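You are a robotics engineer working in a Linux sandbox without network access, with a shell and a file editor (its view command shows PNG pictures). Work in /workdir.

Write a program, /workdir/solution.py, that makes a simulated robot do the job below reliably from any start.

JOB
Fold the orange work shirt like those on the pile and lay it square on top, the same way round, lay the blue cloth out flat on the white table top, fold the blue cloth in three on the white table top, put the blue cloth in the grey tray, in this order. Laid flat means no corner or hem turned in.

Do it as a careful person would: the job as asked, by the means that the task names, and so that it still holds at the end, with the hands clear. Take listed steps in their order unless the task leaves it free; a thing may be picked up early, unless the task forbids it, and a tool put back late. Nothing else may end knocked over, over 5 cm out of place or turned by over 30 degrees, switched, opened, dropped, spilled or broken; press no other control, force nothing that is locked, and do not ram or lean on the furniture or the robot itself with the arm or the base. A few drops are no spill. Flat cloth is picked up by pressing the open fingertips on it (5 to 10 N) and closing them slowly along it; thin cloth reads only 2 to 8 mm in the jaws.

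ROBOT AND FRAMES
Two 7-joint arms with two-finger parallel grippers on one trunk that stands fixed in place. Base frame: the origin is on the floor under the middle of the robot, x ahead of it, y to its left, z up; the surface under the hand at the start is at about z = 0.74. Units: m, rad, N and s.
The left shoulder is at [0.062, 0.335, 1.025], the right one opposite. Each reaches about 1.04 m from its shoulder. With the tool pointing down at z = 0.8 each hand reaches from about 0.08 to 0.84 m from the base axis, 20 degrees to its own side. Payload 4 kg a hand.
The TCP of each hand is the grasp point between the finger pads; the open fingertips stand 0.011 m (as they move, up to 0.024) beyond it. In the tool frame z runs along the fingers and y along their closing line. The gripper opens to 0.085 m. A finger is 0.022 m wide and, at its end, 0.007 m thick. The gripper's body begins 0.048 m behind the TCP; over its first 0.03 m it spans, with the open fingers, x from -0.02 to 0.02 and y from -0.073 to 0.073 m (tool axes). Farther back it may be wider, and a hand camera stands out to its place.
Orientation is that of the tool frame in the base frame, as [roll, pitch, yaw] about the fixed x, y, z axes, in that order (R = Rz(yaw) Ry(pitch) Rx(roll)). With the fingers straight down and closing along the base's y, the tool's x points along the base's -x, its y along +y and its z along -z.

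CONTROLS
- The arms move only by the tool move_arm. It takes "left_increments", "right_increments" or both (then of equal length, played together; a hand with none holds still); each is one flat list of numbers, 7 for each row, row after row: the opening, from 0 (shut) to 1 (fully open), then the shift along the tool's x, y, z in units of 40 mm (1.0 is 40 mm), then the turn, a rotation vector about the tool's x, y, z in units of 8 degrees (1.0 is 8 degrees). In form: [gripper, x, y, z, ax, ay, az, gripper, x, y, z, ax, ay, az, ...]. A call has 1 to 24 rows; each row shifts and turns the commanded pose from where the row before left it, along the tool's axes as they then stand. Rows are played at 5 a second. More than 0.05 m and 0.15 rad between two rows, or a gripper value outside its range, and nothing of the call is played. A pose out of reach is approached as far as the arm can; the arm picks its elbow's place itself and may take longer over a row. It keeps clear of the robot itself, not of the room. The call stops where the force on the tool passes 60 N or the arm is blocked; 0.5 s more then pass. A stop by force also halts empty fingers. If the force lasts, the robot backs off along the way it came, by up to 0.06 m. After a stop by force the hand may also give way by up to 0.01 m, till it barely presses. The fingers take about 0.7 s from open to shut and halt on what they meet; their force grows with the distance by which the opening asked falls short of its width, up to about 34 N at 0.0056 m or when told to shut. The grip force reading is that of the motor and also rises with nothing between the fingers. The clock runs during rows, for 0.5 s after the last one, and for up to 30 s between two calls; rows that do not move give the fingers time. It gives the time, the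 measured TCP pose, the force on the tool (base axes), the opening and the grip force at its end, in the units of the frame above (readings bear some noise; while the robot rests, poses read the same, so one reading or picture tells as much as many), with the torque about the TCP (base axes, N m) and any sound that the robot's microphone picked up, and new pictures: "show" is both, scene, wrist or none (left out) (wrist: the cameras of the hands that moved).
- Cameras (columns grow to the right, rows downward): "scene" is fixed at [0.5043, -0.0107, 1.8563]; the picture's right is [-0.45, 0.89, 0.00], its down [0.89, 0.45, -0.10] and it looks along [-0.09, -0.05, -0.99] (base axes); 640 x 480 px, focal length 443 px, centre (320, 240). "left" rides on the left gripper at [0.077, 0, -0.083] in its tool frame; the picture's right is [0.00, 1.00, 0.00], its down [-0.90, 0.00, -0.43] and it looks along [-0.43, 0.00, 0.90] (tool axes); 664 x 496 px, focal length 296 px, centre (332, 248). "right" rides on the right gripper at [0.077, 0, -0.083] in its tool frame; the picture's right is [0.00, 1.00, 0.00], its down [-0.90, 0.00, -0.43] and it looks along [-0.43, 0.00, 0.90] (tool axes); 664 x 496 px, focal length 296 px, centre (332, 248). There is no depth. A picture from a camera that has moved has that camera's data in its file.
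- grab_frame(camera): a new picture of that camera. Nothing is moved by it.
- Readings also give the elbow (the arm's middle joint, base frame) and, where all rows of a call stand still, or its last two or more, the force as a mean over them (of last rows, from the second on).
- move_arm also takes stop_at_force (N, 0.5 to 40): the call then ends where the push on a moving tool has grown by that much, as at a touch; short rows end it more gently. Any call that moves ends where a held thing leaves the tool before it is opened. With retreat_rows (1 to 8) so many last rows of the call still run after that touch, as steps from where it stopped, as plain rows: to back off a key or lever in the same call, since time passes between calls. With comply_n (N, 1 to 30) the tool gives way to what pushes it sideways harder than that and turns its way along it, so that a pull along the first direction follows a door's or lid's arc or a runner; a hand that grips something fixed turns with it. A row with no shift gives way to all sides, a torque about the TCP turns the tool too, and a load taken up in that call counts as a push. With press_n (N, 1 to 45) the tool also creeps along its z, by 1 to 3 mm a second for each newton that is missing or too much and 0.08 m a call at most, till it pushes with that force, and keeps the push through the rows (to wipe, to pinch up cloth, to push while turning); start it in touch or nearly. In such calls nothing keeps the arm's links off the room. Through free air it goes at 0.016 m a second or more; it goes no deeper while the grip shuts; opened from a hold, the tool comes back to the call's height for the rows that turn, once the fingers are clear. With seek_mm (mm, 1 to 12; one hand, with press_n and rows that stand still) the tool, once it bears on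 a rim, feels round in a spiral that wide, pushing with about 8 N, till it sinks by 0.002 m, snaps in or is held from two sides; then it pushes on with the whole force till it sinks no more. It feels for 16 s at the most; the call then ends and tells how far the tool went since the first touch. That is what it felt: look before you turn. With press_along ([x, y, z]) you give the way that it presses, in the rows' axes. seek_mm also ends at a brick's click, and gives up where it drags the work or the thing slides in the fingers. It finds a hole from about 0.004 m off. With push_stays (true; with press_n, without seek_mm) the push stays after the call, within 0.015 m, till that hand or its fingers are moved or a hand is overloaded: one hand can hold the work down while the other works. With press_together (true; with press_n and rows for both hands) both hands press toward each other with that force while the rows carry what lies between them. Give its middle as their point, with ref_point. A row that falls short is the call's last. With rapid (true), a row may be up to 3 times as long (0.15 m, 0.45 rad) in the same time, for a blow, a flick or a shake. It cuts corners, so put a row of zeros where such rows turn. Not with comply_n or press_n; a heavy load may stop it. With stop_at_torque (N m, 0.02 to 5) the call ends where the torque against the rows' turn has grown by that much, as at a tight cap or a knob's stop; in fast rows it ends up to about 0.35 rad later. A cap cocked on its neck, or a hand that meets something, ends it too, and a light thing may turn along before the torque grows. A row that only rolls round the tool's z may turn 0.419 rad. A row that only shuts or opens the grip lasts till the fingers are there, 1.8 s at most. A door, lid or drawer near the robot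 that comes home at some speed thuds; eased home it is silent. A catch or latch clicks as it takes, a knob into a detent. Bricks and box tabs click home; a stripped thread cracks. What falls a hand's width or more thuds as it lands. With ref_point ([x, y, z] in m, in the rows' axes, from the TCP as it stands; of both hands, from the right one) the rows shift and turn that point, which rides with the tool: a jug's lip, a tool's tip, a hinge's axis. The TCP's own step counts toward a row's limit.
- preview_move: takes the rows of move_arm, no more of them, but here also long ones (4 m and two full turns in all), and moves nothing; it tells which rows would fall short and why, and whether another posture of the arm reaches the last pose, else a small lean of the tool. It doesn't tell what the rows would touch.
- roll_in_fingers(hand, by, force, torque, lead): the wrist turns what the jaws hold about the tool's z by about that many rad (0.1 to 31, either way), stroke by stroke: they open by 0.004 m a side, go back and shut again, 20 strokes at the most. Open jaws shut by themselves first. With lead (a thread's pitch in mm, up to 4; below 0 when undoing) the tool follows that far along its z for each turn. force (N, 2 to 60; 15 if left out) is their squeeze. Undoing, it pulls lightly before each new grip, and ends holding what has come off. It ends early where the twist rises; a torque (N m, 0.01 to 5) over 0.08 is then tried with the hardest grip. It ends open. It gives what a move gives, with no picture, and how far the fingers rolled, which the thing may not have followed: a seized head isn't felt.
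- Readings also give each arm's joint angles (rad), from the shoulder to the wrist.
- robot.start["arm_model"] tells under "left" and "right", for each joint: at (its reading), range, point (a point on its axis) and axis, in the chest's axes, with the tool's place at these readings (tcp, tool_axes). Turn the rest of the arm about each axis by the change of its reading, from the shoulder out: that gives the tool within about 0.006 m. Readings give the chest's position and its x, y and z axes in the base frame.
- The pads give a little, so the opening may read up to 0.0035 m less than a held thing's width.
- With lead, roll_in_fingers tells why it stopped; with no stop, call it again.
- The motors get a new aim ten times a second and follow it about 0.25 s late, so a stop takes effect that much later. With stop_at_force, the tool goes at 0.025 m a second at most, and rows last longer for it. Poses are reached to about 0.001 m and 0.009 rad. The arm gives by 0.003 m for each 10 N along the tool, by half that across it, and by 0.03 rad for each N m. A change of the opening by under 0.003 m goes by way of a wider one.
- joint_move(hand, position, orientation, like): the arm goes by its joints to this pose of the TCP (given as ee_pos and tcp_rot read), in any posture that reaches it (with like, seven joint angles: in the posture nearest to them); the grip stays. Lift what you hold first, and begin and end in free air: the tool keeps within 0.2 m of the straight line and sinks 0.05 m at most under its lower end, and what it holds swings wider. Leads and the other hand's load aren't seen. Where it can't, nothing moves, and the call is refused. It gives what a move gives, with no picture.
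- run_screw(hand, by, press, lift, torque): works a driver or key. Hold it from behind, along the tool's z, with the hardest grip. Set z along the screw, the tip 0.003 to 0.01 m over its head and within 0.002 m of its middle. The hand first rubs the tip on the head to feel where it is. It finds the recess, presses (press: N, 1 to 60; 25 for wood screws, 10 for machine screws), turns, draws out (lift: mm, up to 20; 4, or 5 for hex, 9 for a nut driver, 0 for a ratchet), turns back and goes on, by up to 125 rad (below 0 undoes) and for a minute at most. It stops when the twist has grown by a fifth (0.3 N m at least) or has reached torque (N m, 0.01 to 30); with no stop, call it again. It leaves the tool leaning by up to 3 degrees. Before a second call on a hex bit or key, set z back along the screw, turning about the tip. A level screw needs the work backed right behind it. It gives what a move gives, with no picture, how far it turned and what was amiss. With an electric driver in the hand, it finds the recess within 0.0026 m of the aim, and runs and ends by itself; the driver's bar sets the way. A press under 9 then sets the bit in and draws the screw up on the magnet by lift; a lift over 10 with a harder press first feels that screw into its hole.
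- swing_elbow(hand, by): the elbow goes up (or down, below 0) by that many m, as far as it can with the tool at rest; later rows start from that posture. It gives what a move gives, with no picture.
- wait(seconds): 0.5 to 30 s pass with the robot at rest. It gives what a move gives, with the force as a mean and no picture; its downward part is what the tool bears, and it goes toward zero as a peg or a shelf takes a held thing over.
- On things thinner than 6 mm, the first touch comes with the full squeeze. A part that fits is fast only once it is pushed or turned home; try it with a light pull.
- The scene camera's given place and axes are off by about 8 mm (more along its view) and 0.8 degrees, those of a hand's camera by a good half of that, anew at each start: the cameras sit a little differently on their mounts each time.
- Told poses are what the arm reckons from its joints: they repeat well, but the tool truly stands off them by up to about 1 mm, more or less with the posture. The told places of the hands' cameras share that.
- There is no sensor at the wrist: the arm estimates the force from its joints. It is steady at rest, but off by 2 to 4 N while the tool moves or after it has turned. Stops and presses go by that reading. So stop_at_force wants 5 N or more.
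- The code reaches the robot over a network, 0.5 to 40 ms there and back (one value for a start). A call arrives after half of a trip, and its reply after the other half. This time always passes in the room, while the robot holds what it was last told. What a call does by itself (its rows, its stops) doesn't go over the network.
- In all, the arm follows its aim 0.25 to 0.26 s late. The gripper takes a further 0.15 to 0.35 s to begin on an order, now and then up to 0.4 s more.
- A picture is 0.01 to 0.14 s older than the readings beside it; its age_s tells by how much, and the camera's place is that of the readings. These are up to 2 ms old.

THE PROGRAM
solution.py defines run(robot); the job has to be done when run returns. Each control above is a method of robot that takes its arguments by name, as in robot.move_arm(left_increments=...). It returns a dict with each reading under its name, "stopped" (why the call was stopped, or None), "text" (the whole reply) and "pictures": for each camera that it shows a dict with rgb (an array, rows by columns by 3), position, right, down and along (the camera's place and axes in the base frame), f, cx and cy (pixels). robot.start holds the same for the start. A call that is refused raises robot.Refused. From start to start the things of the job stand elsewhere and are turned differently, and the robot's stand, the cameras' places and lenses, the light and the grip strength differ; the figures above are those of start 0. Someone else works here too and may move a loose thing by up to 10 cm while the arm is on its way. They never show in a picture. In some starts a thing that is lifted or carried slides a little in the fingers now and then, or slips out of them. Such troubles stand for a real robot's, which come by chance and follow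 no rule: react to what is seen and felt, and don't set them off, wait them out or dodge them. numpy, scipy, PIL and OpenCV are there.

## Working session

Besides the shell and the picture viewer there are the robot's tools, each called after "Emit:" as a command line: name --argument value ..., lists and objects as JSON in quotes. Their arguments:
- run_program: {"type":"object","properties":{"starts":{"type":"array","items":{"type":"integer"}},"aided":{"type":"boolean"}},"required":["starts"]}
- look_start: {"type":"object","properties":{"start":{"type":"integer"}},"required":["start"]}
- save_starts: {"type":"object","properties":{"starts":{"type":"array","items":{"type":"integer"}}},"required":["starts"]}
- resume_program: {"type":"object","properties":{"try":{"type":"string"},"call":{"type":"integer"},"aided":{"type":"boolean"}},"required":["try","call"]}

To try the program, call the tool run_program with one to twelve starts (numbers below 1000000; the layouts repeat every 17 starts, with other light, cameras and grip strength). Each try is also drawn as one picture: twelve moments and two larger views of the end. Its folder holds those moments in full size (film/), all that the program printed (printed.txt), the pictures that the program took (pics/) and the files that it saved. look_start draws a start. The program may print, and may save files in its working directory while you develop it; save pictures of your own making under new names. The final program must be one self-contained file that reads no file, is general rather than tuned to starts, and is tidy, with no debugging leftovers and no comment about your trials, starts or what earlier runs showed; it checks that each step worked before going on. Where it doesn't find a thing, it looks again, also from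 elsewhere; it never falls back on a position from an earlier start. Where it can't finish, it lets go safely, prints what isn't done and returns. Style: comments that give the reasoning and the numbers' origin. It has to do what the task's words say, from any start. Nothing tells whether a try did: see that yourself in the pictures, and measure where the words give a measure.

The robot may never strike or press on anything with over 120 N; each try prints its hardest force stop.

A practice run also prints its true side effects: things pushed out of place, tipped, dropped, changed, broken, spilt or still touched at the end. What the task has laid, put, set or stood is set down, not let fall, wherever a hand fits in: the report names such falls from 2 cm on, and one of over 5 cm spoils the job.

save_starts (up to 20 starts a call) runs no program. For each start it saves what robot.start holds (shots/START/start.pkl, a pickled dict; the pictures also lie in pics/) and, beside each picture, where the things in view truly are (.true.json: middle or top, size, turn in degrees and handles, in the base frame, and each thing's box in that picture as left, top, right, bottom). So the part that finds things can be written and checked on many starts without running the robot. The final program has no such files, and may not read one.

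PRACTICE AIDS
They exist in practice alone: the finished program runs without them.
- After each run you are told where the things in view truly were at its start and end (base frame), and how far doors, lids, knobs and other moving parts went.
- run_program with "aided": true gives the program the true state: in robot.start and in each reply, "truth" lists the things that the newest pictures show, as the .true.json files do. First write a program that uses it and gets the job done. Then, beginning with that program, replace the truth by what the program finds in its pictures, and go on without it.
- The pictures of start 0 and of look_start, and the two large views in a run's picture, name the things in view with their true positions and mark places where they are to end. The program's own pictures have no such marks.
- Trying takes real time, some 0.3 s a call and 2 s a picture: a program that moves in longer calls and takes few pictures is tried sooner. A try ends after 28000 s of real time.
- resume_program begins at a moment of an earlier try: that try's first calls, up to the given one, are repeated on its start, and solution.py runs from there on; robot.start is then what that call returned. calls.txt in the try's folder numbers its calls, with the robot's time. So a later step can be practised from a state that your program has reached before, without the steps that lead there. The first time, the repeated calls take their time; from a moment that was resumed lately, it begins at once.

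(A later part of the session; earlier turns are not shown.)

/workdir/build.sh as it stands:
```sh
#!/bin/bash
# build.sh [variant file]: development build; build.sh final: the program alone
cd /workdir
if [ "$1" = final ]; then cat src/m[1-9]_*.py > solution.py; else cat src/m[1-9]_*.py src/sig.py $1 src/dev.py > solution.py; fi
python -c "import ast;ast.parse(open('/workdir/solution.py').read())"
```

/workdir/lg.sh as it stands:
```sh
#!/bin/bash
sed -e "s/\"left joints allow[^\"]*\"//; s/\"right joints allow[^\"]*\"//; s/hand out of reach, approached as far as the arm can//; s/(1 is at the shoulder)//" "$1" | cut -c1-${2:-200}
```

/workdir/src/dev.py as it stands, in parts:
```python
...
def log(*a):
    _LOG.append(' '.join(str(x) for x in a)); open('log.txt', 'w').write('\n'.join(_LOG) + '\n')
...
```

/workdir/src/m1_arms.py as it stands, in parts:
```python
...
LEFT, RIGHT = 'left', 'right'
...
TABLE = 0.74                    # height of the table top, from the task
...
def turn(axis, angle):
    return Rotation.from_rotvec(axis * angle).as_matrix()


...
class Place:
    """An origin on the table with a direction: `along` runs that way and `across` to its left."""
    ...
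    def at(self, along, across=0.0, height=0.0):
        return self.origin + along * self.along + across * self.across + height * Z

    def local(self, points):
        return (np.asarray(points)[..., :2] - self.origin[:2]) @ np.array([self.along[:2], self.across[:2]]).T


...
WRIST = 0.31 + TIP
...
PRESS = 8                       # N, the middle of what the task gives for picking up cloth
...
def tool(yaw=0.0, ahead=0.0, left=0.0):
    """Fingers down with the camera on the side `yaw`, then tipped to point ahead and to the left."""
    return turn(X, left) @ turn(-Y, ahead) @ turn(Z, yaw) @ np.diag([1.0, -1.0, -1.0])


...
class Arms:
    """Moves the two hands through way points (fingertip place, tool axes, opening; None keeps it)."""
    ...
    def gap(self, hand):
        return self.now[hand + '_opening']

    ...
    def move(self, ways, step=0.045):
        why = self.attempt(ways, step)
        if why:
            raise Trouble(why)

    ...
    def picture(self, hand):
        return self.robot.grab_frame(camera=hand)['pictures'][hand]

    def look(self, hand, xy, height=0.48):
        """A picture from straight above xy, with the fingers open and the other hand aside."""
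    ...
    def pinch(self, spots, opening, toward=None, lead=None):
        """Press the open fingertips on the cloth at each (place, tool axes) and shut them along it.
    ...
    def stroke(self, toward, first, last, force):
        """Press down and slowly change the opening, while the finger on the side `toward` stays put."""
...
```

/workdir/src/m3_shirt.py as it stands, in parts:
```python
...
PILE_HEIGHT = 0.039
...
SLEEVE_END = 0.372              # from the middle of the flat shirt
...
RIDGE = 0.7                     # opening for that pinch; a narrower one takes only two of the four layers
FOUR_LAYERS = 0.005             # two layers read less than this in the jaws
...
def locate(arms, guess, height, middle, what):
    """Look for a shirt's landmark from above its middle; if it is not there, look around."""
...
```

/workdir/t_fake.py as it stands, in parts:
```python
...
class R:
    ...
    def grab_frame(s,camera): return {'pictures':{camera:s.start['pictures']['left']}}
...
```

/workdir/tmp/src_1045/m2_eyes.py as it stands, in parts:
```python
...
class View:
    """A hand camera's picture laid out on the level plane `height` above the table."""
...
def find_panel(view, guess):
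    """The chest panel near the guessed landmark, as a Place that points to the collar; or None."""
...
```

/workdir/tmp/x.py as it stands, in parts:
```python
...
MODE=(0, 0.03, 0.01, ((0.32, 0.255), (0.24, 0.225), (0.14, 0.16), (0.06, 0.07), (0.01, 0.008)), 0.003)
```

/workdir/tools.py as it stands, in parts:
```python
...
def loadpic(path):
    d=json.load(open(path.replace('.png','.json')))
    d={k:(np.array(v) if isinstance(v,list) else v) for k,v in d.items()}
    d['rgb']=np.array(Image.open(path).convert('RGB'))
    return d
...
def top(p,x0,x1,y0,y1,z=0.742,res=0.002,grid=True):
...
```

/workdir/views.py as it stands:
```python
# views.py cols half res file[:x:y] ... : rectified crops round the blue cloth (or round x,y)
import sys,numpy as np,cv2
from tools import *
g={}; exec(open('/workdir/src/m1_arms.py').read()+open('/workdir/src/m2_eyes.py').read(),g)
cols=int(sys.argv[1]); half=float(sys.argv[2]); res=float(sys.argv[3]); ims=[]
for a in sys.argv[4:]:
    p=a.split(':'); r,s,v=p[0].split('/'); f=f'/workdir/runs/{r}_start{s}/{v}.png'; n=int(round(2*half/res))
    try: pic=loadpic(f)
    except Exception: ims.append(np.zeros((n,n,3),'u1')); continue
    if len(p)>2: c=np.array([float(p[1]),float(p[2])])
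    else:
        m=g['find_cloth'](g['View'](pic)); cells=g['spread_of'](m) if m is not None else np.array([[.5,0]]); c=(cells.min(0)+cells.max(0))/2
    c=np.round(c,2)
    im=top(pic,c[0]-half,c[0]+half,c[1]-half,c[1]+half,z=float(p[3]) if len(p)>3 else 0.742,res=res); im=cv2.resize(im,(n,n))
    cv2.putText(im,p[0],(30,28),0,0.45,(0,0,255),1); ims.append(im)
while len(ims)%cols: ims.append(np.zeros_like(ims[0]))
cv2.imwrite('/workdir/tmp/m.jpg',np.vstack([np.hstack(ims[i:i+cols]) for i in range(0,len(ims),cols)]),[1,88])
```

```bash
cd /workdir; for s in 100 101 102 103; do echo == $s; ./lg.sh runs/065_start$s/log.txt 250 | grep -E "v[0-9]+ r SHIRT|fold_side|stroke|holds|overhang|!c" | sed -n 1,40p | awk '/overhang|!c|stroke|holds/ || /v0[6-9]/' | head -28; done
```

```text
== 100
  stroke 0.50>0.00 l[0.652, -0.0, 0.749] gap 4.4 9.0s
  stroke 0.50>0.00 r[0.65, -0.399, 0.743] gap 3.6 5.1s
  holds [3.6, 3.6]
  stroke 0.55>0.00 l[0.739, -0.032, 0.75] gap 6.1 10.3s
  stroke 0.55>0.00 r[0.74, -0.431, 0.745] gap 4.4 7.2s
  holds [4.7, 4.0]
  v06 r SHIRT own[[0.545,0.004],[0.563,-0.432],[0.54,-0.443],[0.483,0.041]] neck[0.65,-0.197] ext[[0.528,0.076],[0.286,0.009],[0.313,-0.453],[0.572,-0.488]] top0.799 slab[0.479,-0.201]-87.0 slab[0.497,-0.201]-89.0
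  stroke 0.70>0.00 l[0.336, -0.101, 0.784] gap 4.4 r[0.559, -0.093, 0.785] gap 6.5 9.4s
  stroke 0.80>0.00 l[0.337, -0.102, 0.785] gap 4.4 7.5s
  stroke 0.80>0.00 l[0.338, -0.102, 0.784] gap 4.4 5.3s
  v07 r SHIRT own[[0.588,-0.151],[0.572,-0.388],[0.529,-0.413],[0.5,-0.247]] neck[0.638,-0.145] ext[[0.624,-0.027],[0.282,-0.058],[0.315,-0.41],[0.566,-0.44]] top0.812 slab[0.48,-0.2]-86.0 slab[0.497,-0.201]-89.0
[150s c39] overhang (.,P(0.332,-0.209,3.7)) -> {1:0.020,-1:0.082,0:0.005}
  !c41 ['stopped in row 10 (right hand): the held thing left the tool; the commanded pose is now the measured one'] [ 0.342 -0.313  0.807] [ 0.566 -0.284  0.807]
  stroke 0.80>0.00 l[0.343, -0.314, 0.784] gap 4.7 5.6s
  stroke 0.80>0.00 l[0.344, -0.315, 0.785] gap 6.8 10.6s
  v08 r SHIRT own[[0.588,-0.152],[0.566,-0.215],[0.482,-0.17],[0.501,-0.246]] neck[0.642,-0.19] ext[[0.615,-0.046],[0.284,-0.076],[0.305,-0.353],[0.639,-0.327]] top0.816 slab[0.48,-0.2]-86.0 slab[0.497,-0.201]-89.0
[206s c51] overhang (.,P(0.332,-0.209,3.7)) -> {1:0.006,-1:0.008,0:0.002}
[206s c51] overhang (.,P(0.332,-0.209,3.7)) -> {1:0.006,-1:0.008,0:0.002}
  v09 r SHIRT own[[0.602,-0.583],[0.578,-0.646],[0.496,-0.601],[0.514,-0.677]] neck[0.656,-0.621] ext[[0.63,-0.478],[0.298,-0.505],[0.316,-0.783],[0.653,-0.757]] top0.815 slab[0.493,-0.629]-87.0 slab[0.51,-0.627]-89.0
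  stroke 0.42>0.00 l[0.584, 0.018, 0.743] gap 0.0 r[0.634, -0.219, 0.743] gap 0.0 3.3s
  stroke 0.00>0.42 l[0.599, 0.021, 0.742] gap 35.5 r[0.649, -0.215, 0.742] gap 35.9 3.4s
  stroke 0.48>0.00 l[0.583, 0.02, 0.743] gap 1.1 r[0.632, -0.219, 0.743] gap 2.9 3.6s
  stroke 0.00>0.22 l[0.435, -0.004, 0.746] gap 18.4 r[0.487, -0.255, 0.744] gap 18.4 2.5s
  stroke 0.90>0.00 l[0.476, -0.03, 0.743] gap 8.0 r[0.509, -0.218, 0.745] gap 7.6 11.8s
  holds [8.0, 5.1]
  stroke 0.00>0.90 l[0.628, 0.378, 0.736] gap 77.1 5.5s
  stroke 0.00>0.90 r[0.63, 0.185, 0.74] gap 77.1 5.8s
== 101
  stroke 0.50>0.00 l[0.554, -0.151, 0.749] gap 5.1 8.9s
  stroke 0.50>0.00 r[0.553, -0.551, 0.744] gap 5.4 10.1s
  holds [4.4, 3.1]
  stroke 0.55>0.00 l[0.632, -0.145, 0.749] gap 4.8 9.9s
  stroke 0.55>0.00 r[0.627, -0.546, 0.746] gap 6.5 8.8s
  holds [4.4, 3.1]
  v06 r SHIRT own[[0.494,0.017],[0.451,-0.404],[0.444,-0.437],[0.441,0.035]] neck[0.561,-0.215] ext[[0.448,0.077],[0.199,0.01],[0.216,-0.448],[0.47,-0.486]] top0.8 slab[0.375,-0.203]-88.0 slab[0.391,-0.202]-89.0
  stroke 0.70>0.00 l[0.252, -0.101, 0.786] gap 6.1 r[0.477, -0.106, 0.787] gap 6.1 10.4s
  v07 r SHIRT own[[0.29,-0.141],[0.453,-0.399],[0.431,-0.419],[0.4,-0.242]] neck[0.538,-0.147] ext[[0.219,-0.048],[0.211,-0.402],[0.446,-0.451],[0.551,-0.071]] top0.826 slab[0.375,-0.203]-88.0 slab[0.391,-0.202]-89.0
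[144s c35] overhang (.,P(0.234,-0.207,2.2)) -> {1:0.003,-1:0.078,0:-0.002}
  stroke 0.70>0.00 l[0.248, -0.317, 0.787] gap 6.5 r[0.471, -0.29, 0.786] gap 8.2 11.1s
  v08 r SHIRT own[[0.326,-0.166],[0.461,-0.203],[0.388,-0.191],[0.403,-0.169]] neck[0.538,-0.198] ext[[0.215,-0.066],[0.198,-0.335],[0.534,-0.329],[0.555,-0.118]] top0.837 slab[0.375,-0.203]-88.0 slab[0.391,-0.202]-89.0
[173s c42] overhang (.,P(0.234,-0.207,2.2)) -> {1:0.002,-1:-0.004,0:-0.010}
[173s c42] overhang (.,P(0.234,-0.207,2.2)) -> {1:0.002,-1:-0.004,0:-0.010}
  v09 r SHIRT own[[0.338,-0.747],[0.472,-0.786],[0.399,-0.772],[0.415,-0.75]] neck[0.551,-0.78] ext[[0.229,-0.644],[0.207,-0.912],[0.543,-0.912],[0.569,-0.702]] top0.836 slab[0.386,-0.778]-89.0 slab[0.403,-0.778]-90.0
  stroke 0.42>0.00 l[0.379, -0.076, 0.743] gap 1.4 r[0.539, -0.242, 0.743] gap 2.0 3.3s
  stroke 0.00>0.22 l[0.265, -0.17, 0.746] gap 18.4 r[0.438, -0.346, 0.745] gap 19.0 2.6s
  stroke 0.90>0.00 l[0.316, -0.169, 0.744] gap 7.1 r[0.441, -0.309, 0.743] gap 7.5 11.4s
  holds [6.5, 7.1]
  stroke 0.00>0.90 l[0.553, 0.309, 0.738] gap 76.8 r[0.577, 0.12, 0.737] gap 76.8 5.4s
== 102
  stroke 0.50>0.00 l[0.602, -0.147, 0.75] gap 6.5 9.9s
  stroke 0.50>0.00 r[0.599, -0.545, 0.744] gap 6.0 10.6s
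  holds [3.2, 4.0]
  stroke 0.55>0.00 l[0.684, -0.149, 0.75] gap 6.7 11.3s
  stroke 0.55>0.00 r[0.682, -0.547, 0.746] gap 8.9 9.3s
  holds [5.6, 3.6]
  v06 r SHIRT own[[0.513,-0.003],[0.524,-0.406],[0.467,-0.446],[0.468,0.032]] neck[0.601,-0.203] ext[[0.495,0.067],[0.244,0.01],[0.27,-0.446],[0.523,-0.467]] top0.801 slab[0.426,-0.201]-88.0 slab[0.443,-0.201]-89.0
  stroke 0.70>0.00 l[0.288, -0.096, 0.786] gap 7.2 r[0.512, -0.097, 0.786] gap 7.6 11.5s
  v07 r SHIRT own[[0.528,-0.166],[0.525,-0.392],[0.453,-0.425],[0.444,-0.233]] neck[0.585,-0.145] ext[[0.578,-0.035],[0.246,-0.056],[0.258,-0.401],[0.506,-0.437]] top0.822 slab[0.426,-0.201]-88.0 slab[0.443,-0.201]-89.0
[145s c35] overhang (.,P(0.279,-0.203,2.6)) -> {1:0.015,-1:0.076,0:-0.001}
  stroke 0.70>0.00 l[0.279, -0.3, 0.786] gap 7.2 r[0.504, -0.29, 0.786] gap 6.7 11.1s
  v08 r SHIRT own[[0.525,-0.177],[0.503,-0.198],[0.443,-0.162],[0.44,-0.232]] neck[0.584,-0.186] ext[[0.575,-0.067],[0.247,-0.079],[0.265,-0.341],[0.573,-0.323]] top0.832 slab[0.426,-0.201]-88.0 slab[0.443,-0.201]-89.0
[174s c42] overhang (.,P(0.279,-0.203,2.6)) -> {1:0.001,-1:-0.006,0:-0.004}
[174s c42] overhang (.,P(0.279,-0.203,2.6)) -> {1:0.001,-1:-0.006,0:-0.004}
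  !c50 ['right : row 8 (row 8: joint 1 at its end (1 is at the shoul'] [0.447 0.421 0.982] [ 0.431 -0.652  0.96 ]
  v09 r SHIRT own[[0.536,-0.76],[0.513,-0.779],[0.455,-0.742],[0.45,-0.813]] neck[0.597,-0.769] ext[[0.59,-0.651],[0.262,-0.653],[0.271,-0.918],[0.585,-0.906]] top0.832 slab[0.437,-0.777]-89.0 slab[0.453,-0.777]-90.0
  stroke 0.42>0.00 l[0.501, 0.007, 0.743] gap 0.0 r[0.459, -0.23, 0.743] gap 0.0 3.3s
  stroke 0.00>0.42 l[0.516, 0.005, 0.742] gap 36.0 r[0.473, -0.232, 0.742] gap 36.0 3.3s
  stroke 0.48>0.00 l[0.498, 0.007, 0.745] gap 6.7 r[0.458, -0.229, 0.743] gap 6.7 3.5s
  stroke 0.00>0.48 l[0.515, 0.004, 0.741] gap 40.8 r[0.474, -0.233, 0.741] gap 40.8 3.5s
  stroke 0.38>0.00 l[0.5, 0.007, 0.743] gap 4.3 r[0.459, -0.23, 0.743] gap 4.3 3.6s
  stroke 0.00>0.38 l[0.514, 0.005, 0.742] gap 32.4 r[0.473, -0.233, 0.742] gap 32.4 3.1s
  stroke 0.54>0.00 l[0.495, 0.008, 0.743] gap 3.6 r[0.455, -0.23, 0.743] gap 6.0 3.7s
  stroke 0.00>0.22 l[0.36, 0.036, 0.746] gap 18.4 r[0.316, -0.211, 0.744] gap 19.2 2.5s
  stroke 0.90>0.00 l[0.374, -0.001, 0.744] gap 11.2 r[0.343, -0.187, 0.743] gap 12.7 9.5s
  holds [6.7, 4.0]
  stroke 0.00>0.90 l[0.661, 0.265, 0.737] gap 76.8 r[0.469, 0.262, 0.738] gap 76.8 10.9s
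== 103
  stroke 0.50>0.00 l[0.601, 0.044, 0.749] gap 3.6 5.3s
  stroke 0.50>0.00 r[0.602, -0.354, 0.743] gap 4.1 5.1s
  holds [3.2, 3.6]
  stroke 0.55>0.00 l[0.694, -0.031, 0.75] gap 7.6 9.5s
  stroke 0.55>0.00 r[0.688, -0.428, 0.745] gap 7.1 8.7s
  holds [4.1, 3.6]
  v06 r SHIRT own[[0.53,-0.002],[0.487,-0.405],[0.476,-0.447],[0.487,0.017]] neck[0.604,-0.22] ext[[0.491,0.069],[0.24,0.002],[0.266,-0.451],[0.501,-0.489]] top0.804 slab[0.428,-0.201]-88.0 slab[0.444,-0.201]-90.0
  stroke 0.70>0.00 l[0.279, -0.109, 0.785] gap 8.0 r[0.504, -0.111, 0.785] gap 8.0 9.3s
  v07 r SHIRT own[[0.548,-0.163],[0.509,-0.374],[0.466,-0.422],[0.466,-0.263]] neck[0.597,-0.156] ext[[0.58,-0.049],[0.247,-0.054],[0.258,-0.397],[0.496,-0.454]] top0.813 slab[0.428,-0.201]-88.0 slab[0.444,-0.201]-89.0
[125s c35] overhang (.,P(0.282,-0.210,2.5)) -> {1:0.008,-1:0.091,0:0.013}
  stroke 0.70>0.00 l[0.293, -0.31, 0.785] gap 8.0 r[0.516, -0.291, 0.785] gap 6.9 12.3s
  v08 r SHIRT own[[0.545,-0.168],[0.412,-0.178],[0.444,-0.163],[0.467,-0.267]] neck[0.595,-0.201] ext[[0.576,-0.07],[0.239,-0.086],[0.245,-0.351],[0.578,-0.322]] top0.831 slab[0.428,-0.201]-88.0 slab[0.444,-0.201]-89.0
[155s c42] overhang (.,P(0.282,-0.210,2.5)) -> {1:-0.011,-1:0.006,0:0.002}
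[155s c42] overhang (.,P(0.282,-0.210,2.5)) -> {1:-0.011,-1:0.006,0:0.002}
  v09 r SHIRT own[[0.552,-0.552],[0.42,-0.562],[0.451,-0.547],[0.472,-0.651]] neck[0.602,-0.587] ext[[0.584,-0.455],[0.248,-0.467],[0.25,-0.735],[0.585,-0.708]] top0.831 slab[0.436,-0.583]-88.0 slab[0.452,-0.582]-90.0
  stroke 0.42>0.00 l[0.493, 0.059, 0.742] gap 0.0 r[0.614, -0.151, 0.742] gap 0.0 3.4s
  stroke 0.00>0.42 l[0.505, 0.066, 0.741] gap 36.4 r[0.627, -0.143, 0.741] gap 36.4 3.3s
  stroke 0.48>0.00 l[0.49, 0.059, 0.743] gap 5.2 r[0.609, -0.152, 0.743] gap 2.4 3.5s
  stroke 0.00>0.48 l[0.505, 0.067, 0.741] gap 41.2 3.5s
  stroke 0.38>0.00 l[0.493, 0.061, 0.743] gap 0.0 3.1s
  stroke 0.00>0.38 l[0.504, 0.067, 0.742] gap 32.8 3.1s
  stroke 0.54>0.00 l[0.488, 0.058, 0.743] gap 2.4 3.8s
  stroke 0.00>0.22 l[0.363, -0.008, 0.744] gap 19.2 r[0.488, -0.226, 0.745] gap 18.8 2.5s
  stroke 0.90>0.00 l[0.404, -0.025, 0.744] gap 12.0 r[0.504, -0.183, 0.745] gap 8.0 10.3s
  holds [6.4, 4.8]
  stroke 0.00>0.90 l[0.579, 0.426, 0.737] gap 77.1 r[0.581, 0.236, 0.739] gap 77.6 5.3s
```

```bash
cd /workdir && python views.py 4 0.24 0.001 065/100/v06:0.48:-0.2:0.79 065/100/v07:0.48:-0.2:0.8 065/100/v08:0.48:-0.2:0.81 065/100/v09:0.48:-0.63:0.81 065/101/v06:0.39:-0.2:0.79 065/101/v07:0.39:-0.2:0.8 065/101/v08:0.39:-0.2:0.81 065/101/v09:0.39:-0.78:0.81 065/102/v06:0.44:-0.2:0.79 065/102/v07:0.44:-0.2:0.8 065/102/v08:0.44:-0.2:0.81 065/102/v09:0.44:-0.78:0.81 065/103/v06:0.44:-0.2:0.79 065/103/v07:0.44:-0.2:0.8 065/103/v08:0.44:-0.2:0.81 065/103/v09:0.44:-0.58:0.81
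```

```text
(no output)
```

View /workdir/tmp/m.jpg

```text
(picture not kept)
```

```bash
cd /workdir && cat brief.sh; for s in 100 101 102 103; do echo == $s; ./lg.sh runs/065_start$s/log.txt 210 | sed -n '/v10 /,$p' | grep -E "look_at_cloth|wipe|hang|fold_in|put_in|!c|real|CLOTH" | grep -v "^  v.. . *$" | sed -e 's/look_at_cloth ([^)]*)* ->//' | tail -14; done; cat runs/065_start10*/printed.txt
```

```text
#!/bin/bash
# brief.sh RUN: short logs of all its starts
for d in /workdir/runs/$1_*; do echo "== $(basename $d)"; ./lg.sh $d/log.txt 400 | grep -v "find_tray\|^  v[0-9]* [lr] *$\|ways_round\|locate\|holds" | awk '/^  v[0-9]+ /{t=$0; sub(/^  v[0-9]+ [lr] /,"",t); sub(/ *tray.*/,"",t); sub(/ *$/,"",t); if(t==last)next; last=t} {print}' | sed -e 's/look_at_cloth ([^)]*) -> //; s/CLOTH own//; s/ -> None//' | cut -c1-${2:-150}; done
== 100
[273s c80] wipe l [[0.55, -0.16], [0.61, -0.08], [0.66, 0.01], [0.67, 0.03]]
  v16 r CLOTH own[[0.426,-0.008],[0.483,-0.261],[0.739,-0.212],[0.684,0.046]] top0.745 open1.0 
[277s c82]  Cloth(P(0.580,-0.107,11.6) sh 1.059 size 0.269 0.270 dent 0.002 miss 0.009 [1.4, 1.1, 1.6, 0.8] True)
[300s c89] fold_in_three () -> None
  v17 r CLOTH own[[0.43,-0.002],[0.479,-0.255],[0.554,-0.252,0.758],[0.504,0.006,0.758]] top0.76 open0.34 
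[304s c91]  Cloth(P(0.491,-0.123,10.0) sh 0.343 size 0.085 0.284 dent 0.003 miss 0.010 [1.3, 2.8, 2.2, 1.5] False)
  v18 l CLOTH own[[0.43,-0.002],[0.479,-0.255],[0.554,-0.252,0.758],[0.504,0.006,0.758]] top0.76 open0.34 
  v19 l CLOTH own[[0.615,0.406,0.856],[0.619,0.165,0.83],[0.632,0.153,0.848],[0.636,0.405,0.858]] top0.902 open0.13 
  v20 r CLOTH own[[0.615,0.407,0.856],[0.619,0.165,0.83],[0.632,0.153,0.848],[0.636,0.405,0.858]] top0.902 open0.13 
[341s c101] put_in_tray (P(0.491,-0.123,100.0),P(0.628,0.282,90.0)) -> None
  v21 l CLOTH own[[0.596,0.402,0.745],[0.631,0.15,0.745],[0.664,0.142,0.751],[0.652,0.402,0.75]] top0.77 open0.33 
[346s c103]  Cloth(P(0.635,0.274,0.7) sh 0.326 size 0.089 0.277 dent 0.005 miss 0.013 [2.8, 1.0, 2.6] False)
  v22 l CLOTH own[[0.596,0.402,0.745],[0.631,0.15,0.745],[0.664,0.142,0.751],[0.652,0.402,0.75]] top0.77 open0.33 
real 2043
== 101
[263s c79] wipe r [[0.44, -0.26], [0.44, -0.34]]
  v17 r CLOTH own[[0.252,-0.177],[0.439,-0.365],[0.628,-0.181],[0.442,0.006]] top0.746 open1.0 
[266s c81]  Cloth(P(0.437,-0.177,44.4) sh 0.983 size 0.260 0.261 dent 0.002 miss 0.008 [1.2, 1.2, 1.2, 1.3] True)
[292s c88] fold_in_three () -> None
  v18 r CLOTH own[[0.26,-0.173],[0.446,-0.351],[0.501,-0.316],[0.331,-0.115]] top0.768 open0.41 
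[298s c91]  Cloth(P(0.377,-0.238,41.5) sh 0.386 size 0.104 0.270 dent 0.006 miss 0.014 [0.7, 0.9, 1.8] False)
  v19 l CLOTH own[[0.26,-0.173],[0.446,-0.351],[0.501,-0.316],[0.331,-0.115]] top0.768 open0.41 
  v20 l CLOTH own[[0.546,0.338,0.84],[0.561,0.092,0.837],[0.587,0.078,0.86],[0.564,0.335,0.843]] top0.896 open0.13 
  v21 r CLOTH own[[0.546,0.338,0.84],[0.561,0.092,0.837],[0.587,0.079,0.86],[0.564,0.335,0.843]] top0.896 open0.13 
[331s c100] put_in_tray (P(0.377,-0.238,131.5),P(0.565,0.215,97.0)) -> None
  v22 l CLOTH own[[0.501,0.331,0.745],[0.531,0.077,0.746],[0.615,0.076,0.745],[0.603,0.337,0.745]] top0.769 open0.38 
[336s c102]  Cloth(P(0.566,0.215,5.9) sh 0.417 size 0.110 0.283 dent 0.009 miss 0.017 [1.6, 2.3, 0.8, 1.5] False)
  v23 l CLOTH own[[0.501,0.331,0.745],[0.531,0.077,0.746],[0.615,0.076,0.745],[0.603,0.337,0.745]] top0.769 open0.38 
real 1589
== 102
  v19 r CLOTH own[[0.608,-0.006],[0.347,0.041],[0.303,-0.219],[0.561,-0.265]] top0.747 open1.0 
  v20 r CLOTH own[[0.608,-0.006],[0.347,0.041],[0.303,-0.219],[0.561,-0.265]] top0.747 open1.0 
[289s c94]  Cloth(P(0.451,-0.107,-9.8) sh 1.023 size 0.265 0.264 dent 0.003 miss 0.006 [1.2, 0.9, 0.8, 0.9] True)
[329s c107] fold_in_three () -> None
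  v21 r CLOTH own[[0.416,0.03,0.744],[0.346,0.037],[0.293,-0.213],[0.383,-0.23]] top0.774 open0.34 
[333s c109]  Cloth(P(0.357,-0.094,-10.0) sh 0.336 size 0.275 0.090 dent 0.008 miss 0.010 [2.5, 1.6, 1.6] False)
  v22 l CLOTH own[[0.416,0.03,0.744],[0.346,0.037],[0.293,-0.213],[0.383,-0.23]] top0.774 open0.34 
  v23 l CLOTH own[[0.697,0.258,0.861],[0.689,0.275,0.851],[0.443,0.284,0.819],[0.44,0.246,0.836]] top0.892 open0.14 
  v24 r CLOTH own[[0.696,0.258,0.861],[0.688,0.275,0.851],[0.443,0.283,0.818],[0.44,0.246,0.836]] top0.892 open0.14 
[368s c118] put_in_tray (P(0.357,-0.094,80.0),P(0.565,0.264,1.0)) -> None
  v25 l CLOTH own[[0.7,0.239,0.749],[0.69,0.287,0.745],[0.433,0.292,0.748],[0.439,0.207,0.75]] top0.779 open0.31 
[373s c120]  Cloth(P(0.572,0.255,3.2) sh 0.324 size 0.280 0.087 dent 0.005 miss 0.014 [1.6, 1.7, 1.2, 1.6] False)
  v26 l CLOTH own[[0.7,0.239,0.749],[0.69,0.287,0.745],[0.433,0.292,0.748],[0.439,0.207,0.75]] top0.779 open0.31 
real 1697
== 103
[233s c75] wipe l [[0.52, -0.12], [0.55, -0.03], [0.57, 0.07], [0.57, 0.1]]
  v16 r CLOTH own[[0.349,-0.01],[0.48,-0.234],[0.71,-0.11],[0.578,0.119]] top0.745 open1.0 
[237s c77]  Cloth(P(0.527,-0.061,29.6) sh 1.042 size 0.268 0.268 dent 0.003 miss 0.009 [1.2, 1.6, 1.1, 1.1] True)
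[276s c90] fold_in_three () -> None
  v17 r CLOTH own[[0.35,-0.023],[0.498,-0.235],[0.563,-0.182,0.759],[0.417,0.034,0.759]] top0.764 open0.37 
[281s c92]  Cloth(P(0.454,-0.103,32.0) sh 0.371 size 0.098 0.281 dent 0.007 miss 0.009 [1.5, 2.7, 0.8] False)
  v18 l CLOTH own[[0.35,-0.023],[0.498,-0.235],[0.563,-0.182,0.759],[0.417,0.034,0.759]] top0.764 open0.37 
  v19 l CLOTH own[[0.565,0.444,0.835],[0.575,0.209,0.829],[0.594,0.214,0.84],[0.598,0.456,0.863]] top0.892 open0.12 
  v20 r CLOTH own[[0.565,0.444,0.835],[0.575,0.209,0.829],[0.594,0.214,0.84],[0.598,0.456,0.863]] top0.892 open0.12 
[311s c101] put_in_tray (P(0.454,-0.103,122.0),P(0.579,0.332,90.0)) -> None
  v21 l CLOTH own[[0.534,0.443,0.745],[0.607,0.209,0.745],[0.643,0.211,0.751],[0.604,0.465,0.754]] top0.77 open0.31 
[316s c103]  Cloth(P(0.582,0.330,6.3) sh 0.320 size 0.087 0.277 dent 0.009 miss 0.009 [1.4, 2.7, 1.4] False)
  v22 l CLOTH own[[0.534,0.443,0.745],[0.607,0.209,0.745],[0.643,0.211,0.751],[0.604,0.465,0.754]] top0.77 open0.31 
real 1452
```

```bash
cd /workdir && python views.py 4 0.19 0.0009 065/100/v16 065/101/v17 065/102/v20 065/103/v16 065/100/v17 065/101/v18 065/102/v21 065/103/v17 065/100/v21 065/101/v22 065/102/v25 065/103/v21
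```

```text
(no output)
```

View /workdir/tmp/m.jpg

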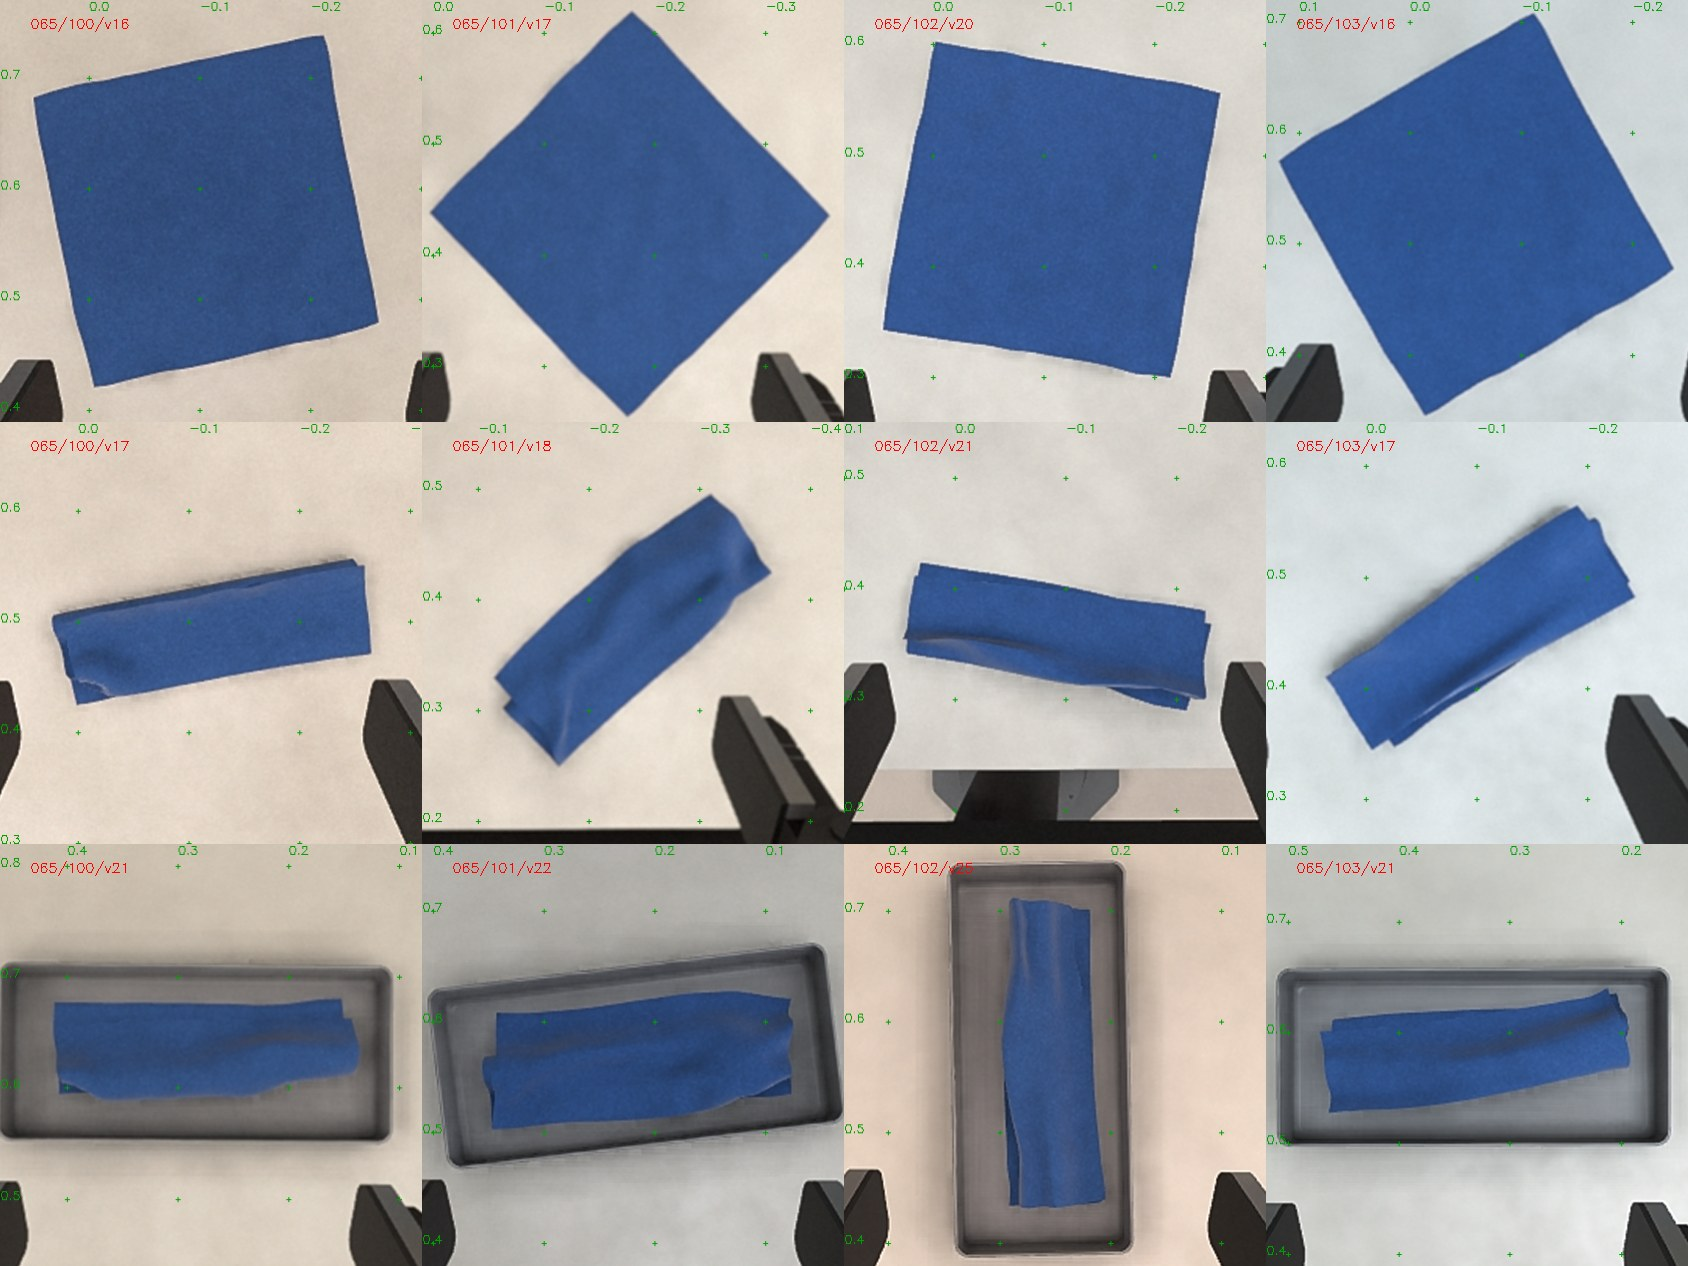

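```bash
cd /workdir && for f in runs/0[456]*/log.txt; do awk -v f=$f '/look_at_cloth.*True\)$/{buf="";on=1;next} on&&/stroke .*>0.00/{s=$0; gsub(/\[[^]]*\]/,"",s); gsub(/stroke|gap|>0.00/,"",s); gsub(/  +/," ",s); buf=buf "|" s} /wipe|hang_/{on=0} on&&/fold_in_three/{print substr(f,6,12),buf; on=0}' $f; done; cat src/x13.py; cat mk.sh
```

```text
054_start27/ | 0.42 l 4.7 r 1.5 3.3s| 0.48 l 4.0 3.5s| 0.38 l 2.5 3.1s
054_start31/ | 0.42 l 1.9 r 1.9 3.4s
054_start31/ | 0.42 l 1.9 r 0.0 3.4s| 0.48 r 6.0 3.5s| 0.38 r 2.4 3.1s
061_start49/ | 0.42 l 6.9 r 5.5 3.3s| 0.48 l 5.5 r 6.4 3.5s| 0.38 l 2.3 r 2.3 3.1s
061_start53/ | 0.42 l 2.3 r 3.1 3.4s
061_start61/ | 0.42 l 2.4 r 3.6 3.3s| 0.48 r 5.1 3.5s| 0.38 r 2.4 3.1s
063_start52/ | 0.42 l 2.7 r 0.0 3.3s| 0.48 r 4.4 3.5s| 0.38 r 2.3 3.1s
063_start56/ | 0.42 l 2.4 r 1.6 3.3s
063_start66/ | 0.42 l 2.4 r 0.0 3.3s| 0.48 r 2.4 3.6s
063_start78/ | 0.42 l 1.6 r 0.0 3.3s| 0.48 r 8.3 3.5s| 0.38 r 0.0 3.1s| 0.54 r 2.4 3.7s
065_start100 | 0.42 l 0.0 r 0.0 3.3s| 0.48 l 1.1 r 2.9 3.6s
065_start101 | 0.42 l 1.4 r 2.0 3.3s
065_start102 | 0.42 l 0.0 r 0.0 3.3s| 0.48 l 6.7 r 6.7 3.5s| 0.38 l 4.3 r 4.3 3.6s| 0.54 l 3.6 r 6.0 3.7s
065_start103 | 0.42 l 0.0 r 0.0 3.4s| 0.48 l 5.2 r 2.4 3.5s| 0.38 l 0.0 3.1s| 0.54 l 2.4 3.8s
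def peek(arms, place, low, tag):
    r = arms.robot._r.grab_frame(camera='scene')
    for x in r.get('truth') or []:
        if x['name'] == 'blue cloth':
            c = np.array(x['own_corners']); l = place.local(c) - (low[0], 0)
            o = np.lexsort((l[:, 0], l[:, 1] < 0))
            log('   ', tag, ' '.join(f"({l[i,0]*1000:.0f},{l[i,1]*1000:.0f},{(c[i,2]-TABLE)*1000:.0f})" for i in o), x['lies_open'], 'hands', [int(1000*(place.local(arms.tip(h))[0]-low[0])) for h in (LEFT, RIGHT)], [int(1000*(arms.tip(h)[2]-TABLE)) for h in (LEFT, RIGHT)])
def fold_x(arms, cloth, arc, end, rel, HEM_IN, spread, steps=False):
    place = cloth.place
    low, high = cloth.extent(place)
    third = (high[0] - low[0]) / 3
    across = {LEFT: high[1] - HEM_IN, RIGHT: low[1] + HEM_IN}
    def grip(hand, along, height):
        tip = place.at(along, across[hand], height)
        return tip, within_reach(hand, tip, tool(place.yaw + (QUARTER if hand == LEFT else -QUARTER)), level=True)
    peek(arms, place, low, 'flat')
    take(arms, {hand: grip(hand, high[0] - third, 0) for hand in across}, NIP, dict.fromkeys(across, -place.along), ONE_RIDGE)
    peek(arms, place, low, 'pinched')
    ridge = NIP * JAW / 2
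    crease, radius = low[0] + third, third - ridge
    go = lambda pts, g=None, step=0.02: arms.move({hand: [(*grip(hand, *at), g) for at in pts] for hand in across}, step=step)
    pts = [(crease + s * radius, h * radius) for s, h in arc] + [(low[0] + end[0], end[1])]
    go(pts[:1]); peek(arms, place, low, 'up')
    across[LEFT] += spread; across[RIGHT] -= spread
    go(pts[1:]); peek(arms, place, low, 'arc'); log('forces', arms.now['left_wrist_force'], arms.now['right_wrist_force'])
    if rel == 'press':
        arms.smooth(dict.fromkeys(across, place.along), 0.22)
    else:
        arms.release(across, rel)
    peek(arms, place, low, 'released')
    go([(low[0] + end[0], 0.06)]); peek(arms, place, low, 'lifted')
def experiment(robot):
    _A['cloth'] = True
    arms = Arms(robot)
    cloth = None
    for h in (LEFT, RIGHT):
        if arms.tip(h)[2] > 1.0: cloth = Cloth(find_cloth(View(arms.picture(h)))); break
    log(_fmt(cloth))
    fold_x(arms, cloth, *MODE)
    look_at_cloth(arms, cloth.middle)
mk(){ (cat src/$1.py; echo "MODE=$2") > tmp/x.py; ./build.sh tmp/x.py; }
```

```bash
cd /workdir && cat > src/x15.py <<'E'
def peek(arms, pile, tag):
    r = arms.robot._r.grab_frame(camera='scene')
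    for x in r.get('truth') or []:
        if x['name'] == 'orange work shirt':
            c = np.array(x['own_corners']); l = pile.local(c)
            log('   ', tag, ' '.join(f"({l[i,0]*1000:.0f},{l[i,1]*1000:.0f},{(c[i,2]-TABLE-PILE_HEIGHT)*1000:.0f})" for i in range(4)), 'ext', (pile.local(np.array(x['corners']))*1000).round().astype(int).tolist(), 'neck', (pile.local(np.array(x['neck']))*1000).round(), 'top', round(1000*(x['top_z']-TABLE-PILE_HEIGHT)), [round(arms.gap(h)*1000,1) for h in (LEFT, RIGHT)])
def stereo(arms, pile):
    for dy in (0.08, -0.08):
        arms.look(RIGHT, pile.at(0.11, dy), 0.42)
def fold_x(arms, shirt, pile, side, folds, grips, taper, drag, sweep, low):
    line, release = folds[side]
    grips = dict(zip((LEFT, RIGHT), grips)); taper = {LEFT: 0, RIGHT: taper}
    starts = {hand: shirt.at(along, side * (line - taper[hand]), PILE_HEIGHT) for hand, along in grips.items()}
    ends = {hand: pile.at(along + 0.002, side * (release - taper[hand]), PILE_HEIGHT) for hand, along in grips.items()}
    rot = turn(Z, pile.yaw) @ tool(0, -np.arcsin(np.clip((0.33 - starts[LEFT][0]) / WRIST, 0, 0.5)))
    arms.pinch({hand: (tip, rot) for hand, tip in starts.items()}, RIDGE, lead=RIGHT)
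    for hand in starts:
        for _ in range(2):
            if arms.gap(hand) < FOUR_LAYERS:
                arms.release([hand], RIDGE + 0.1)
                arms.stroke({hand: 0 * Z}, RIDGE + 0.1, 0.0, PRESS)
    apart = {LEFT: -0.6 if side > 0 else -0.3, RIGHT: 0.3}
    def carry(base, way, step=0.03):
        arms.move({hand: [(tip - side * inward * pile.across + height * Z, turn(X, apart[hand] * lean) @ rot, None)
                          for inward, height, lean in way] for hand, tip in base.items()}, step=step)
    sleeve = SLEEVE_END - line - 0.01
    inward = sleeve + 0.01 + drag + side * (starts[RIGHT] - ends[RIGHT]) @ pile.across
    carry(starts, [(0.06, 0.08, 0.6), (inward, sleeve + 0.02, 1)])
    peek(arms, pile, 'up')
    carry(ends, [(sleeve - 0.01 + drag, sleeve - 0.02, 1), (sleeve * 0.6 + drag * 0.5, sleeve * 0.6 - 0.007, 0.75)])
    peek(arms, pile, 'half')
    carry(ends, [(0.045, 0.04, 0.5), (0, low, 0.3)])
    peek(arms, pile, 'down')
    arms.release(starts, 0.35)
    peek(arms, pile, 'open')
    if sweep:
        carry(ends, [(-sweep, low, 0.3)], 0.015)
        peek(arms, pile, 'swept')
def experiment(robot):
    arms = Arms(robot)
    pile = Place(PILE[:2], np.radians(PILE[2]))
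    shirt = find_panel(View(arms.picture(RIGHT), PILE_HEIGHT + 0.008), pile)
    peek(arms, pile, 'laid')
    for side, height in ((1, 0.016), (-1, 0.028)):
        fold_x(arms, shirt, pile, side, **MODE)
        if side > 0: shirt, view = locate(arms, pile, PILE_HEIGHT + height, 0.14, 'the shirt')
        else: stereo(arms, pile)
        peek(arms, pile, 'FOLDED')
E
cat > hm.py <<'E'
# hm.py out RUN/START/vA/vB:x:y ... : picture and stereo height map of the shirt on the pile
import sys,numpy as np,cv2
from tools import *
def one(a):
    p=a.split(':'); r,s,va,vb=p[0].split('/'); x,y=float(p[1]),float(p[2]); res=0.001
    A,B=(loadpic(f'/workdir/runs/{r}_start{s}/{v}.png') for v in (va,vb))
    zs=np.arange(0.77,0.85,0.0015); best=None; sc=[]
    def hp(pic,z):
        im=top(pic,x-0.21,x+0.21,y-0.19,y+0.19,z=z,res=res,grid=False).astype('f4')[:420,:380]; g=np.log(im.sum(2)+30)
        h=cv2.GaussianBlur(g,(0,0),1.0)-cv2.GaussianBlur(g,(0,0),4); return h/np.sqrt(cv2.GaussianBlur(h*h,(0,0),4)+1e-5)
    for z in zs: sc.append(cv2.GaussianBlur(hp(A,z)*hp(B,z),(0,0),7))
    sc=np.array(sc); H=cv2.medianBlur(((zs[sc.argmax(0)]-0.779)*1000).astype('f4'),5); ok=sc.max(0)>0.15
    im=top(A,x-0.21,x+0.21,y-0.19,y+0.19,z=0.81,res=res)[:420,:380]; cv2.putText(im,p[0],(30,28),0,0.45,(0,0,255),1)
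    c=cv2.applyColorMap(np.clip(H/60*255,0,255).astype('u1'),cv2.COLORMAP_TURBO); c[~ok]=0
    for i in range(50,400,45):
        for j in range(60,340,45):
            if ok[i,j]: cv2.putText(c,f'{H[i,j]:.0f}',(j-8,i+4),0,0.38,(255,255,255),1)
    return np.vstack([im,c])
cv2.imwrite('/workdir/tmp/m.jpg',np.hstack([one(a) for a in sys.argv[1:]]),[1,88])
E
sed -n 24,30p runs/065_start102/calls.txt; grep -n "v0[56]\|locate" runs/065_start102/log.txt | cut -c1-120 | head -8
mk2(){ (cat src/x15.py; echo "PILE=$1"; echo "MODE=dict($2)") > tmp/x.py; ./build.sh tmp/x.py; }; declare -f mk2 >> mk.sh
mk2 "(0.279,-0.203,2.6)" "folds={1:(0.121,0.147),-1:(0.149,0.127)},grips=(0.005,0.21),taper=0.004,drag=0.0,sweep=0,low=0.015"
```

```text
24 107.1 s move_arm
25 112.1 s move_arm
26 113.6 s move_arm
27 117.5 s move_arm
28 117.6 s grab_frame
29 121.9 s move_arm
30 133.4 s move_arm
4:[18s c5] locate (P(0.615,-0.346,0.0),0.004,0.080,the shirt) -> (P(0.642,-0.345,0.0),.)
10:[56s c13] locate (P(0.279,-0.786,0.0),0.039,0.140,the pile) -> (P(0.291,-0.786,1.8),.)
13:[77s c19] locate (P(0.291,-0.200,0.0),0.039,0.140,the pile) -> (P(0.279,-0.203,2.6),.)
14:  v05 r SHIRT own[[0.796,-0.139],[0.807,-0.592],[0.811,-0.611],[0.835,-0.11]] neck[0.895,-0.352] ext[[0.827,-0.08],[0
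20:  v06 r SHIRT own[[0.513,-0.003],[0.524,-0.406],[0.467,-0.446],[0.468,0.032]] neck[0.601,-0.203] ext[[0.495,0.067],[0
21:[118s c28] locate (P(0.279,-0.203,2.6),0.047,0.140,the shirt) -> (P(0.287,-0.216,2.6),.)
25:[145s c35] locate (P(0.279,-0.203,2.6),0.055,0.140,the shirt) -> (P(0.274,-0.149,-0.2),.)
30:[174s c42] locate (P(0.279,-0.203,2.6),0.067,0.140,the shirt) -> (P(0.281,-0.203,2.9),.)
```

Emit:
resume_program --try "065_start102" --call 27 --aided true

```text
start 102: the program ran to its end; ended at 178 s after 30 calls; force stops 0; side effects: wash pile was pushed out of place; picture: runs/066_start102/film.png
truly, at the start (base frame, m): orange work shirt middle [0.645, -0.35, 0.742], its own corners (two of the hem, then the upper outer ends) [[0.278, -0.101, 0.742], [0.278, -0.599, 0.742], [0.827, -0.712, 0.741], [0.827, 0.012, 0.741]], the middle of its top edge [0.959, -0.35, 0.742], 100% lying open; blue cloth middle [0.419, 0.057, 0.753], its own corners [[0.337, 0.132, 0.742], [0.384, 0.055, 0.741], [0.396, -0.066, 0.741], [0.552, 0.037, 0.741]], 43% lying open; white table top top [0.63, -0.35, 0.74], turned -90.0 degrees; wash tray top [0.561, 0.265, 0.744], turned 2.0 degrees; grey tray middle [0.561, 0.265, 0.757], turned 2.0 degrees
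truly, at the end (base frame, m): orange work shirt middle [0.404, -0.205, 0.793], its own corners (two of the hem, then the upper outer ends) [[0.537, -0.16, 0.781], [0.529, -0.222, 0.785], [0.462, -0.182, 0.798], [0.445, -0.229, 0.78]], the middle of its top edge [0.577, -0.194, 0.781], 29% lying open; blue cloth middle [0.414, 0.057, 0.752], its own corners [[0.337, 0.132, 0.742], [0.384, 0.055, 0.741], [0.394, -0.064, 0.741], [0.549, 0.037, 0.741]], 42% lying open; white table top top [0.63, -0.35, 0.74], turned -90.0 degrees; wash tray top [0.561, 0.265, 0.744], turned 2.0 degrees; folded orange work shirt middle [0.426, -0.201, 0.769], turned -88.0 degrees; grey tray middle [0.561, 0.265, 0.757], turned 2.0 degrees; folded orange work shirt middle [0.443, -0.201, 0.749], turned -89.0 degrees
```

```bash
cd /workdir; d=$(ls -d runs/* | tail -1); echo $d; grep -v "^  v0" $d/log.txt | cut -c1-220; python hm.py 066/102/v03/v04:0.42:-0.2
```

```text
runs/066_start102
    laid (243,189,-38) (236,-214,-37) (177,-251,-38) (199,226,-37) ext [[228, 260], [-25, 214], [-20, -242], [232, -275]] neck [322. -15.] top 22 [34.0, 84.8]
  stroke 0.70>0.00 l[0.289, -0.097, 0.786] gap 7.6 r[0.492, -0.092, 0.785] gap 7.9 9.9s
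    up (257,-93,136) (238,-214,-37) (177,-250,-38) (165,-51,56) ext [[15, -27], [-21, -238], [225, -280], [318, -75]] neck [ 313. -109.] top 276 [3.6, 4.8]
    half (258,-17,20) (237,-215,-37) (177,-250,-38) (166,-32,1) ext [[6, 69], [-23, -236], [225, -280], [316, 28]] neck [300. -14.] top 157 [3.6, 4.8]
    down (256,33,2) (246,-190,-37) (168,-228,-38) (165,-33,1) ext [[298, 168], [-26, 144], [-20, -196], [221, -238]] neck [312.  49.] top 39 [3.6, 4.8]
    open (256,33,2) (246,-190,-37) (168,-228,-38) (165,-33,1) ext [[298, 169], [-27, 143], [-22, -195], [221, -238]] neck [311.  48.] top 40 [29.5, 29.5]
[145s c9] locate (P(0.279,-0.203,2.6),0.055,0.140,the shirt) -> (P(0.278,-0.149,1.5),.)
    FOLDED (256,33,2) (246,-190,-37) (168,-228,-38) (165,-33,1) ext [[299, 165], [-17, 155], [-22, -195], [221, -238]] neck [311.  48.] top 42 [29.5, 85.2]
  stroke 0.70>0.00 l[0.287, -0.3, 0.786] gap 7.6 r[0.493, -0.29, 0.786] gap 8.9 9.8s
    up (259,35,2) (253,88,133) (175,38,59) (165,-34,1) ext [[296, 151], [-25, 161], [0, 34], [323, 79]] neck [293.  88.] top 256 [6.5, 7.6]
    half (259,35,2) (251,18,21) (178,37,10) (165,-34,1) ext [[301, 153], [-26, 156], [2, -59], [279, -40]] neck [259.  46.] top 146 [6.5, 7.6]
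    down (260,31,2) (249,-32,8) (183,10,20) (165,-35,1) ext [[293, 140], [-15, 130], [-29, -131], [288, -138]] neck [296.  -3.] top 51 [7.2, 7.9]
    open (260,31,2) (249,-30,6) (184,13,19) (165,-34,1) ext [[293, 141], [-15, 131], [-28, -128], [288, -138]] neck [298.  -5.] top 50 [30.0, 30.0]
    FOLDED (260,31,2) (249,-30,6) (184,13,19) (165,-34,1) ext [[293, 141], [-15, 132], [-29, -134], [287, -138]] neck [298.  -5.] top 50 [30.0, 85.2]
real 462
```

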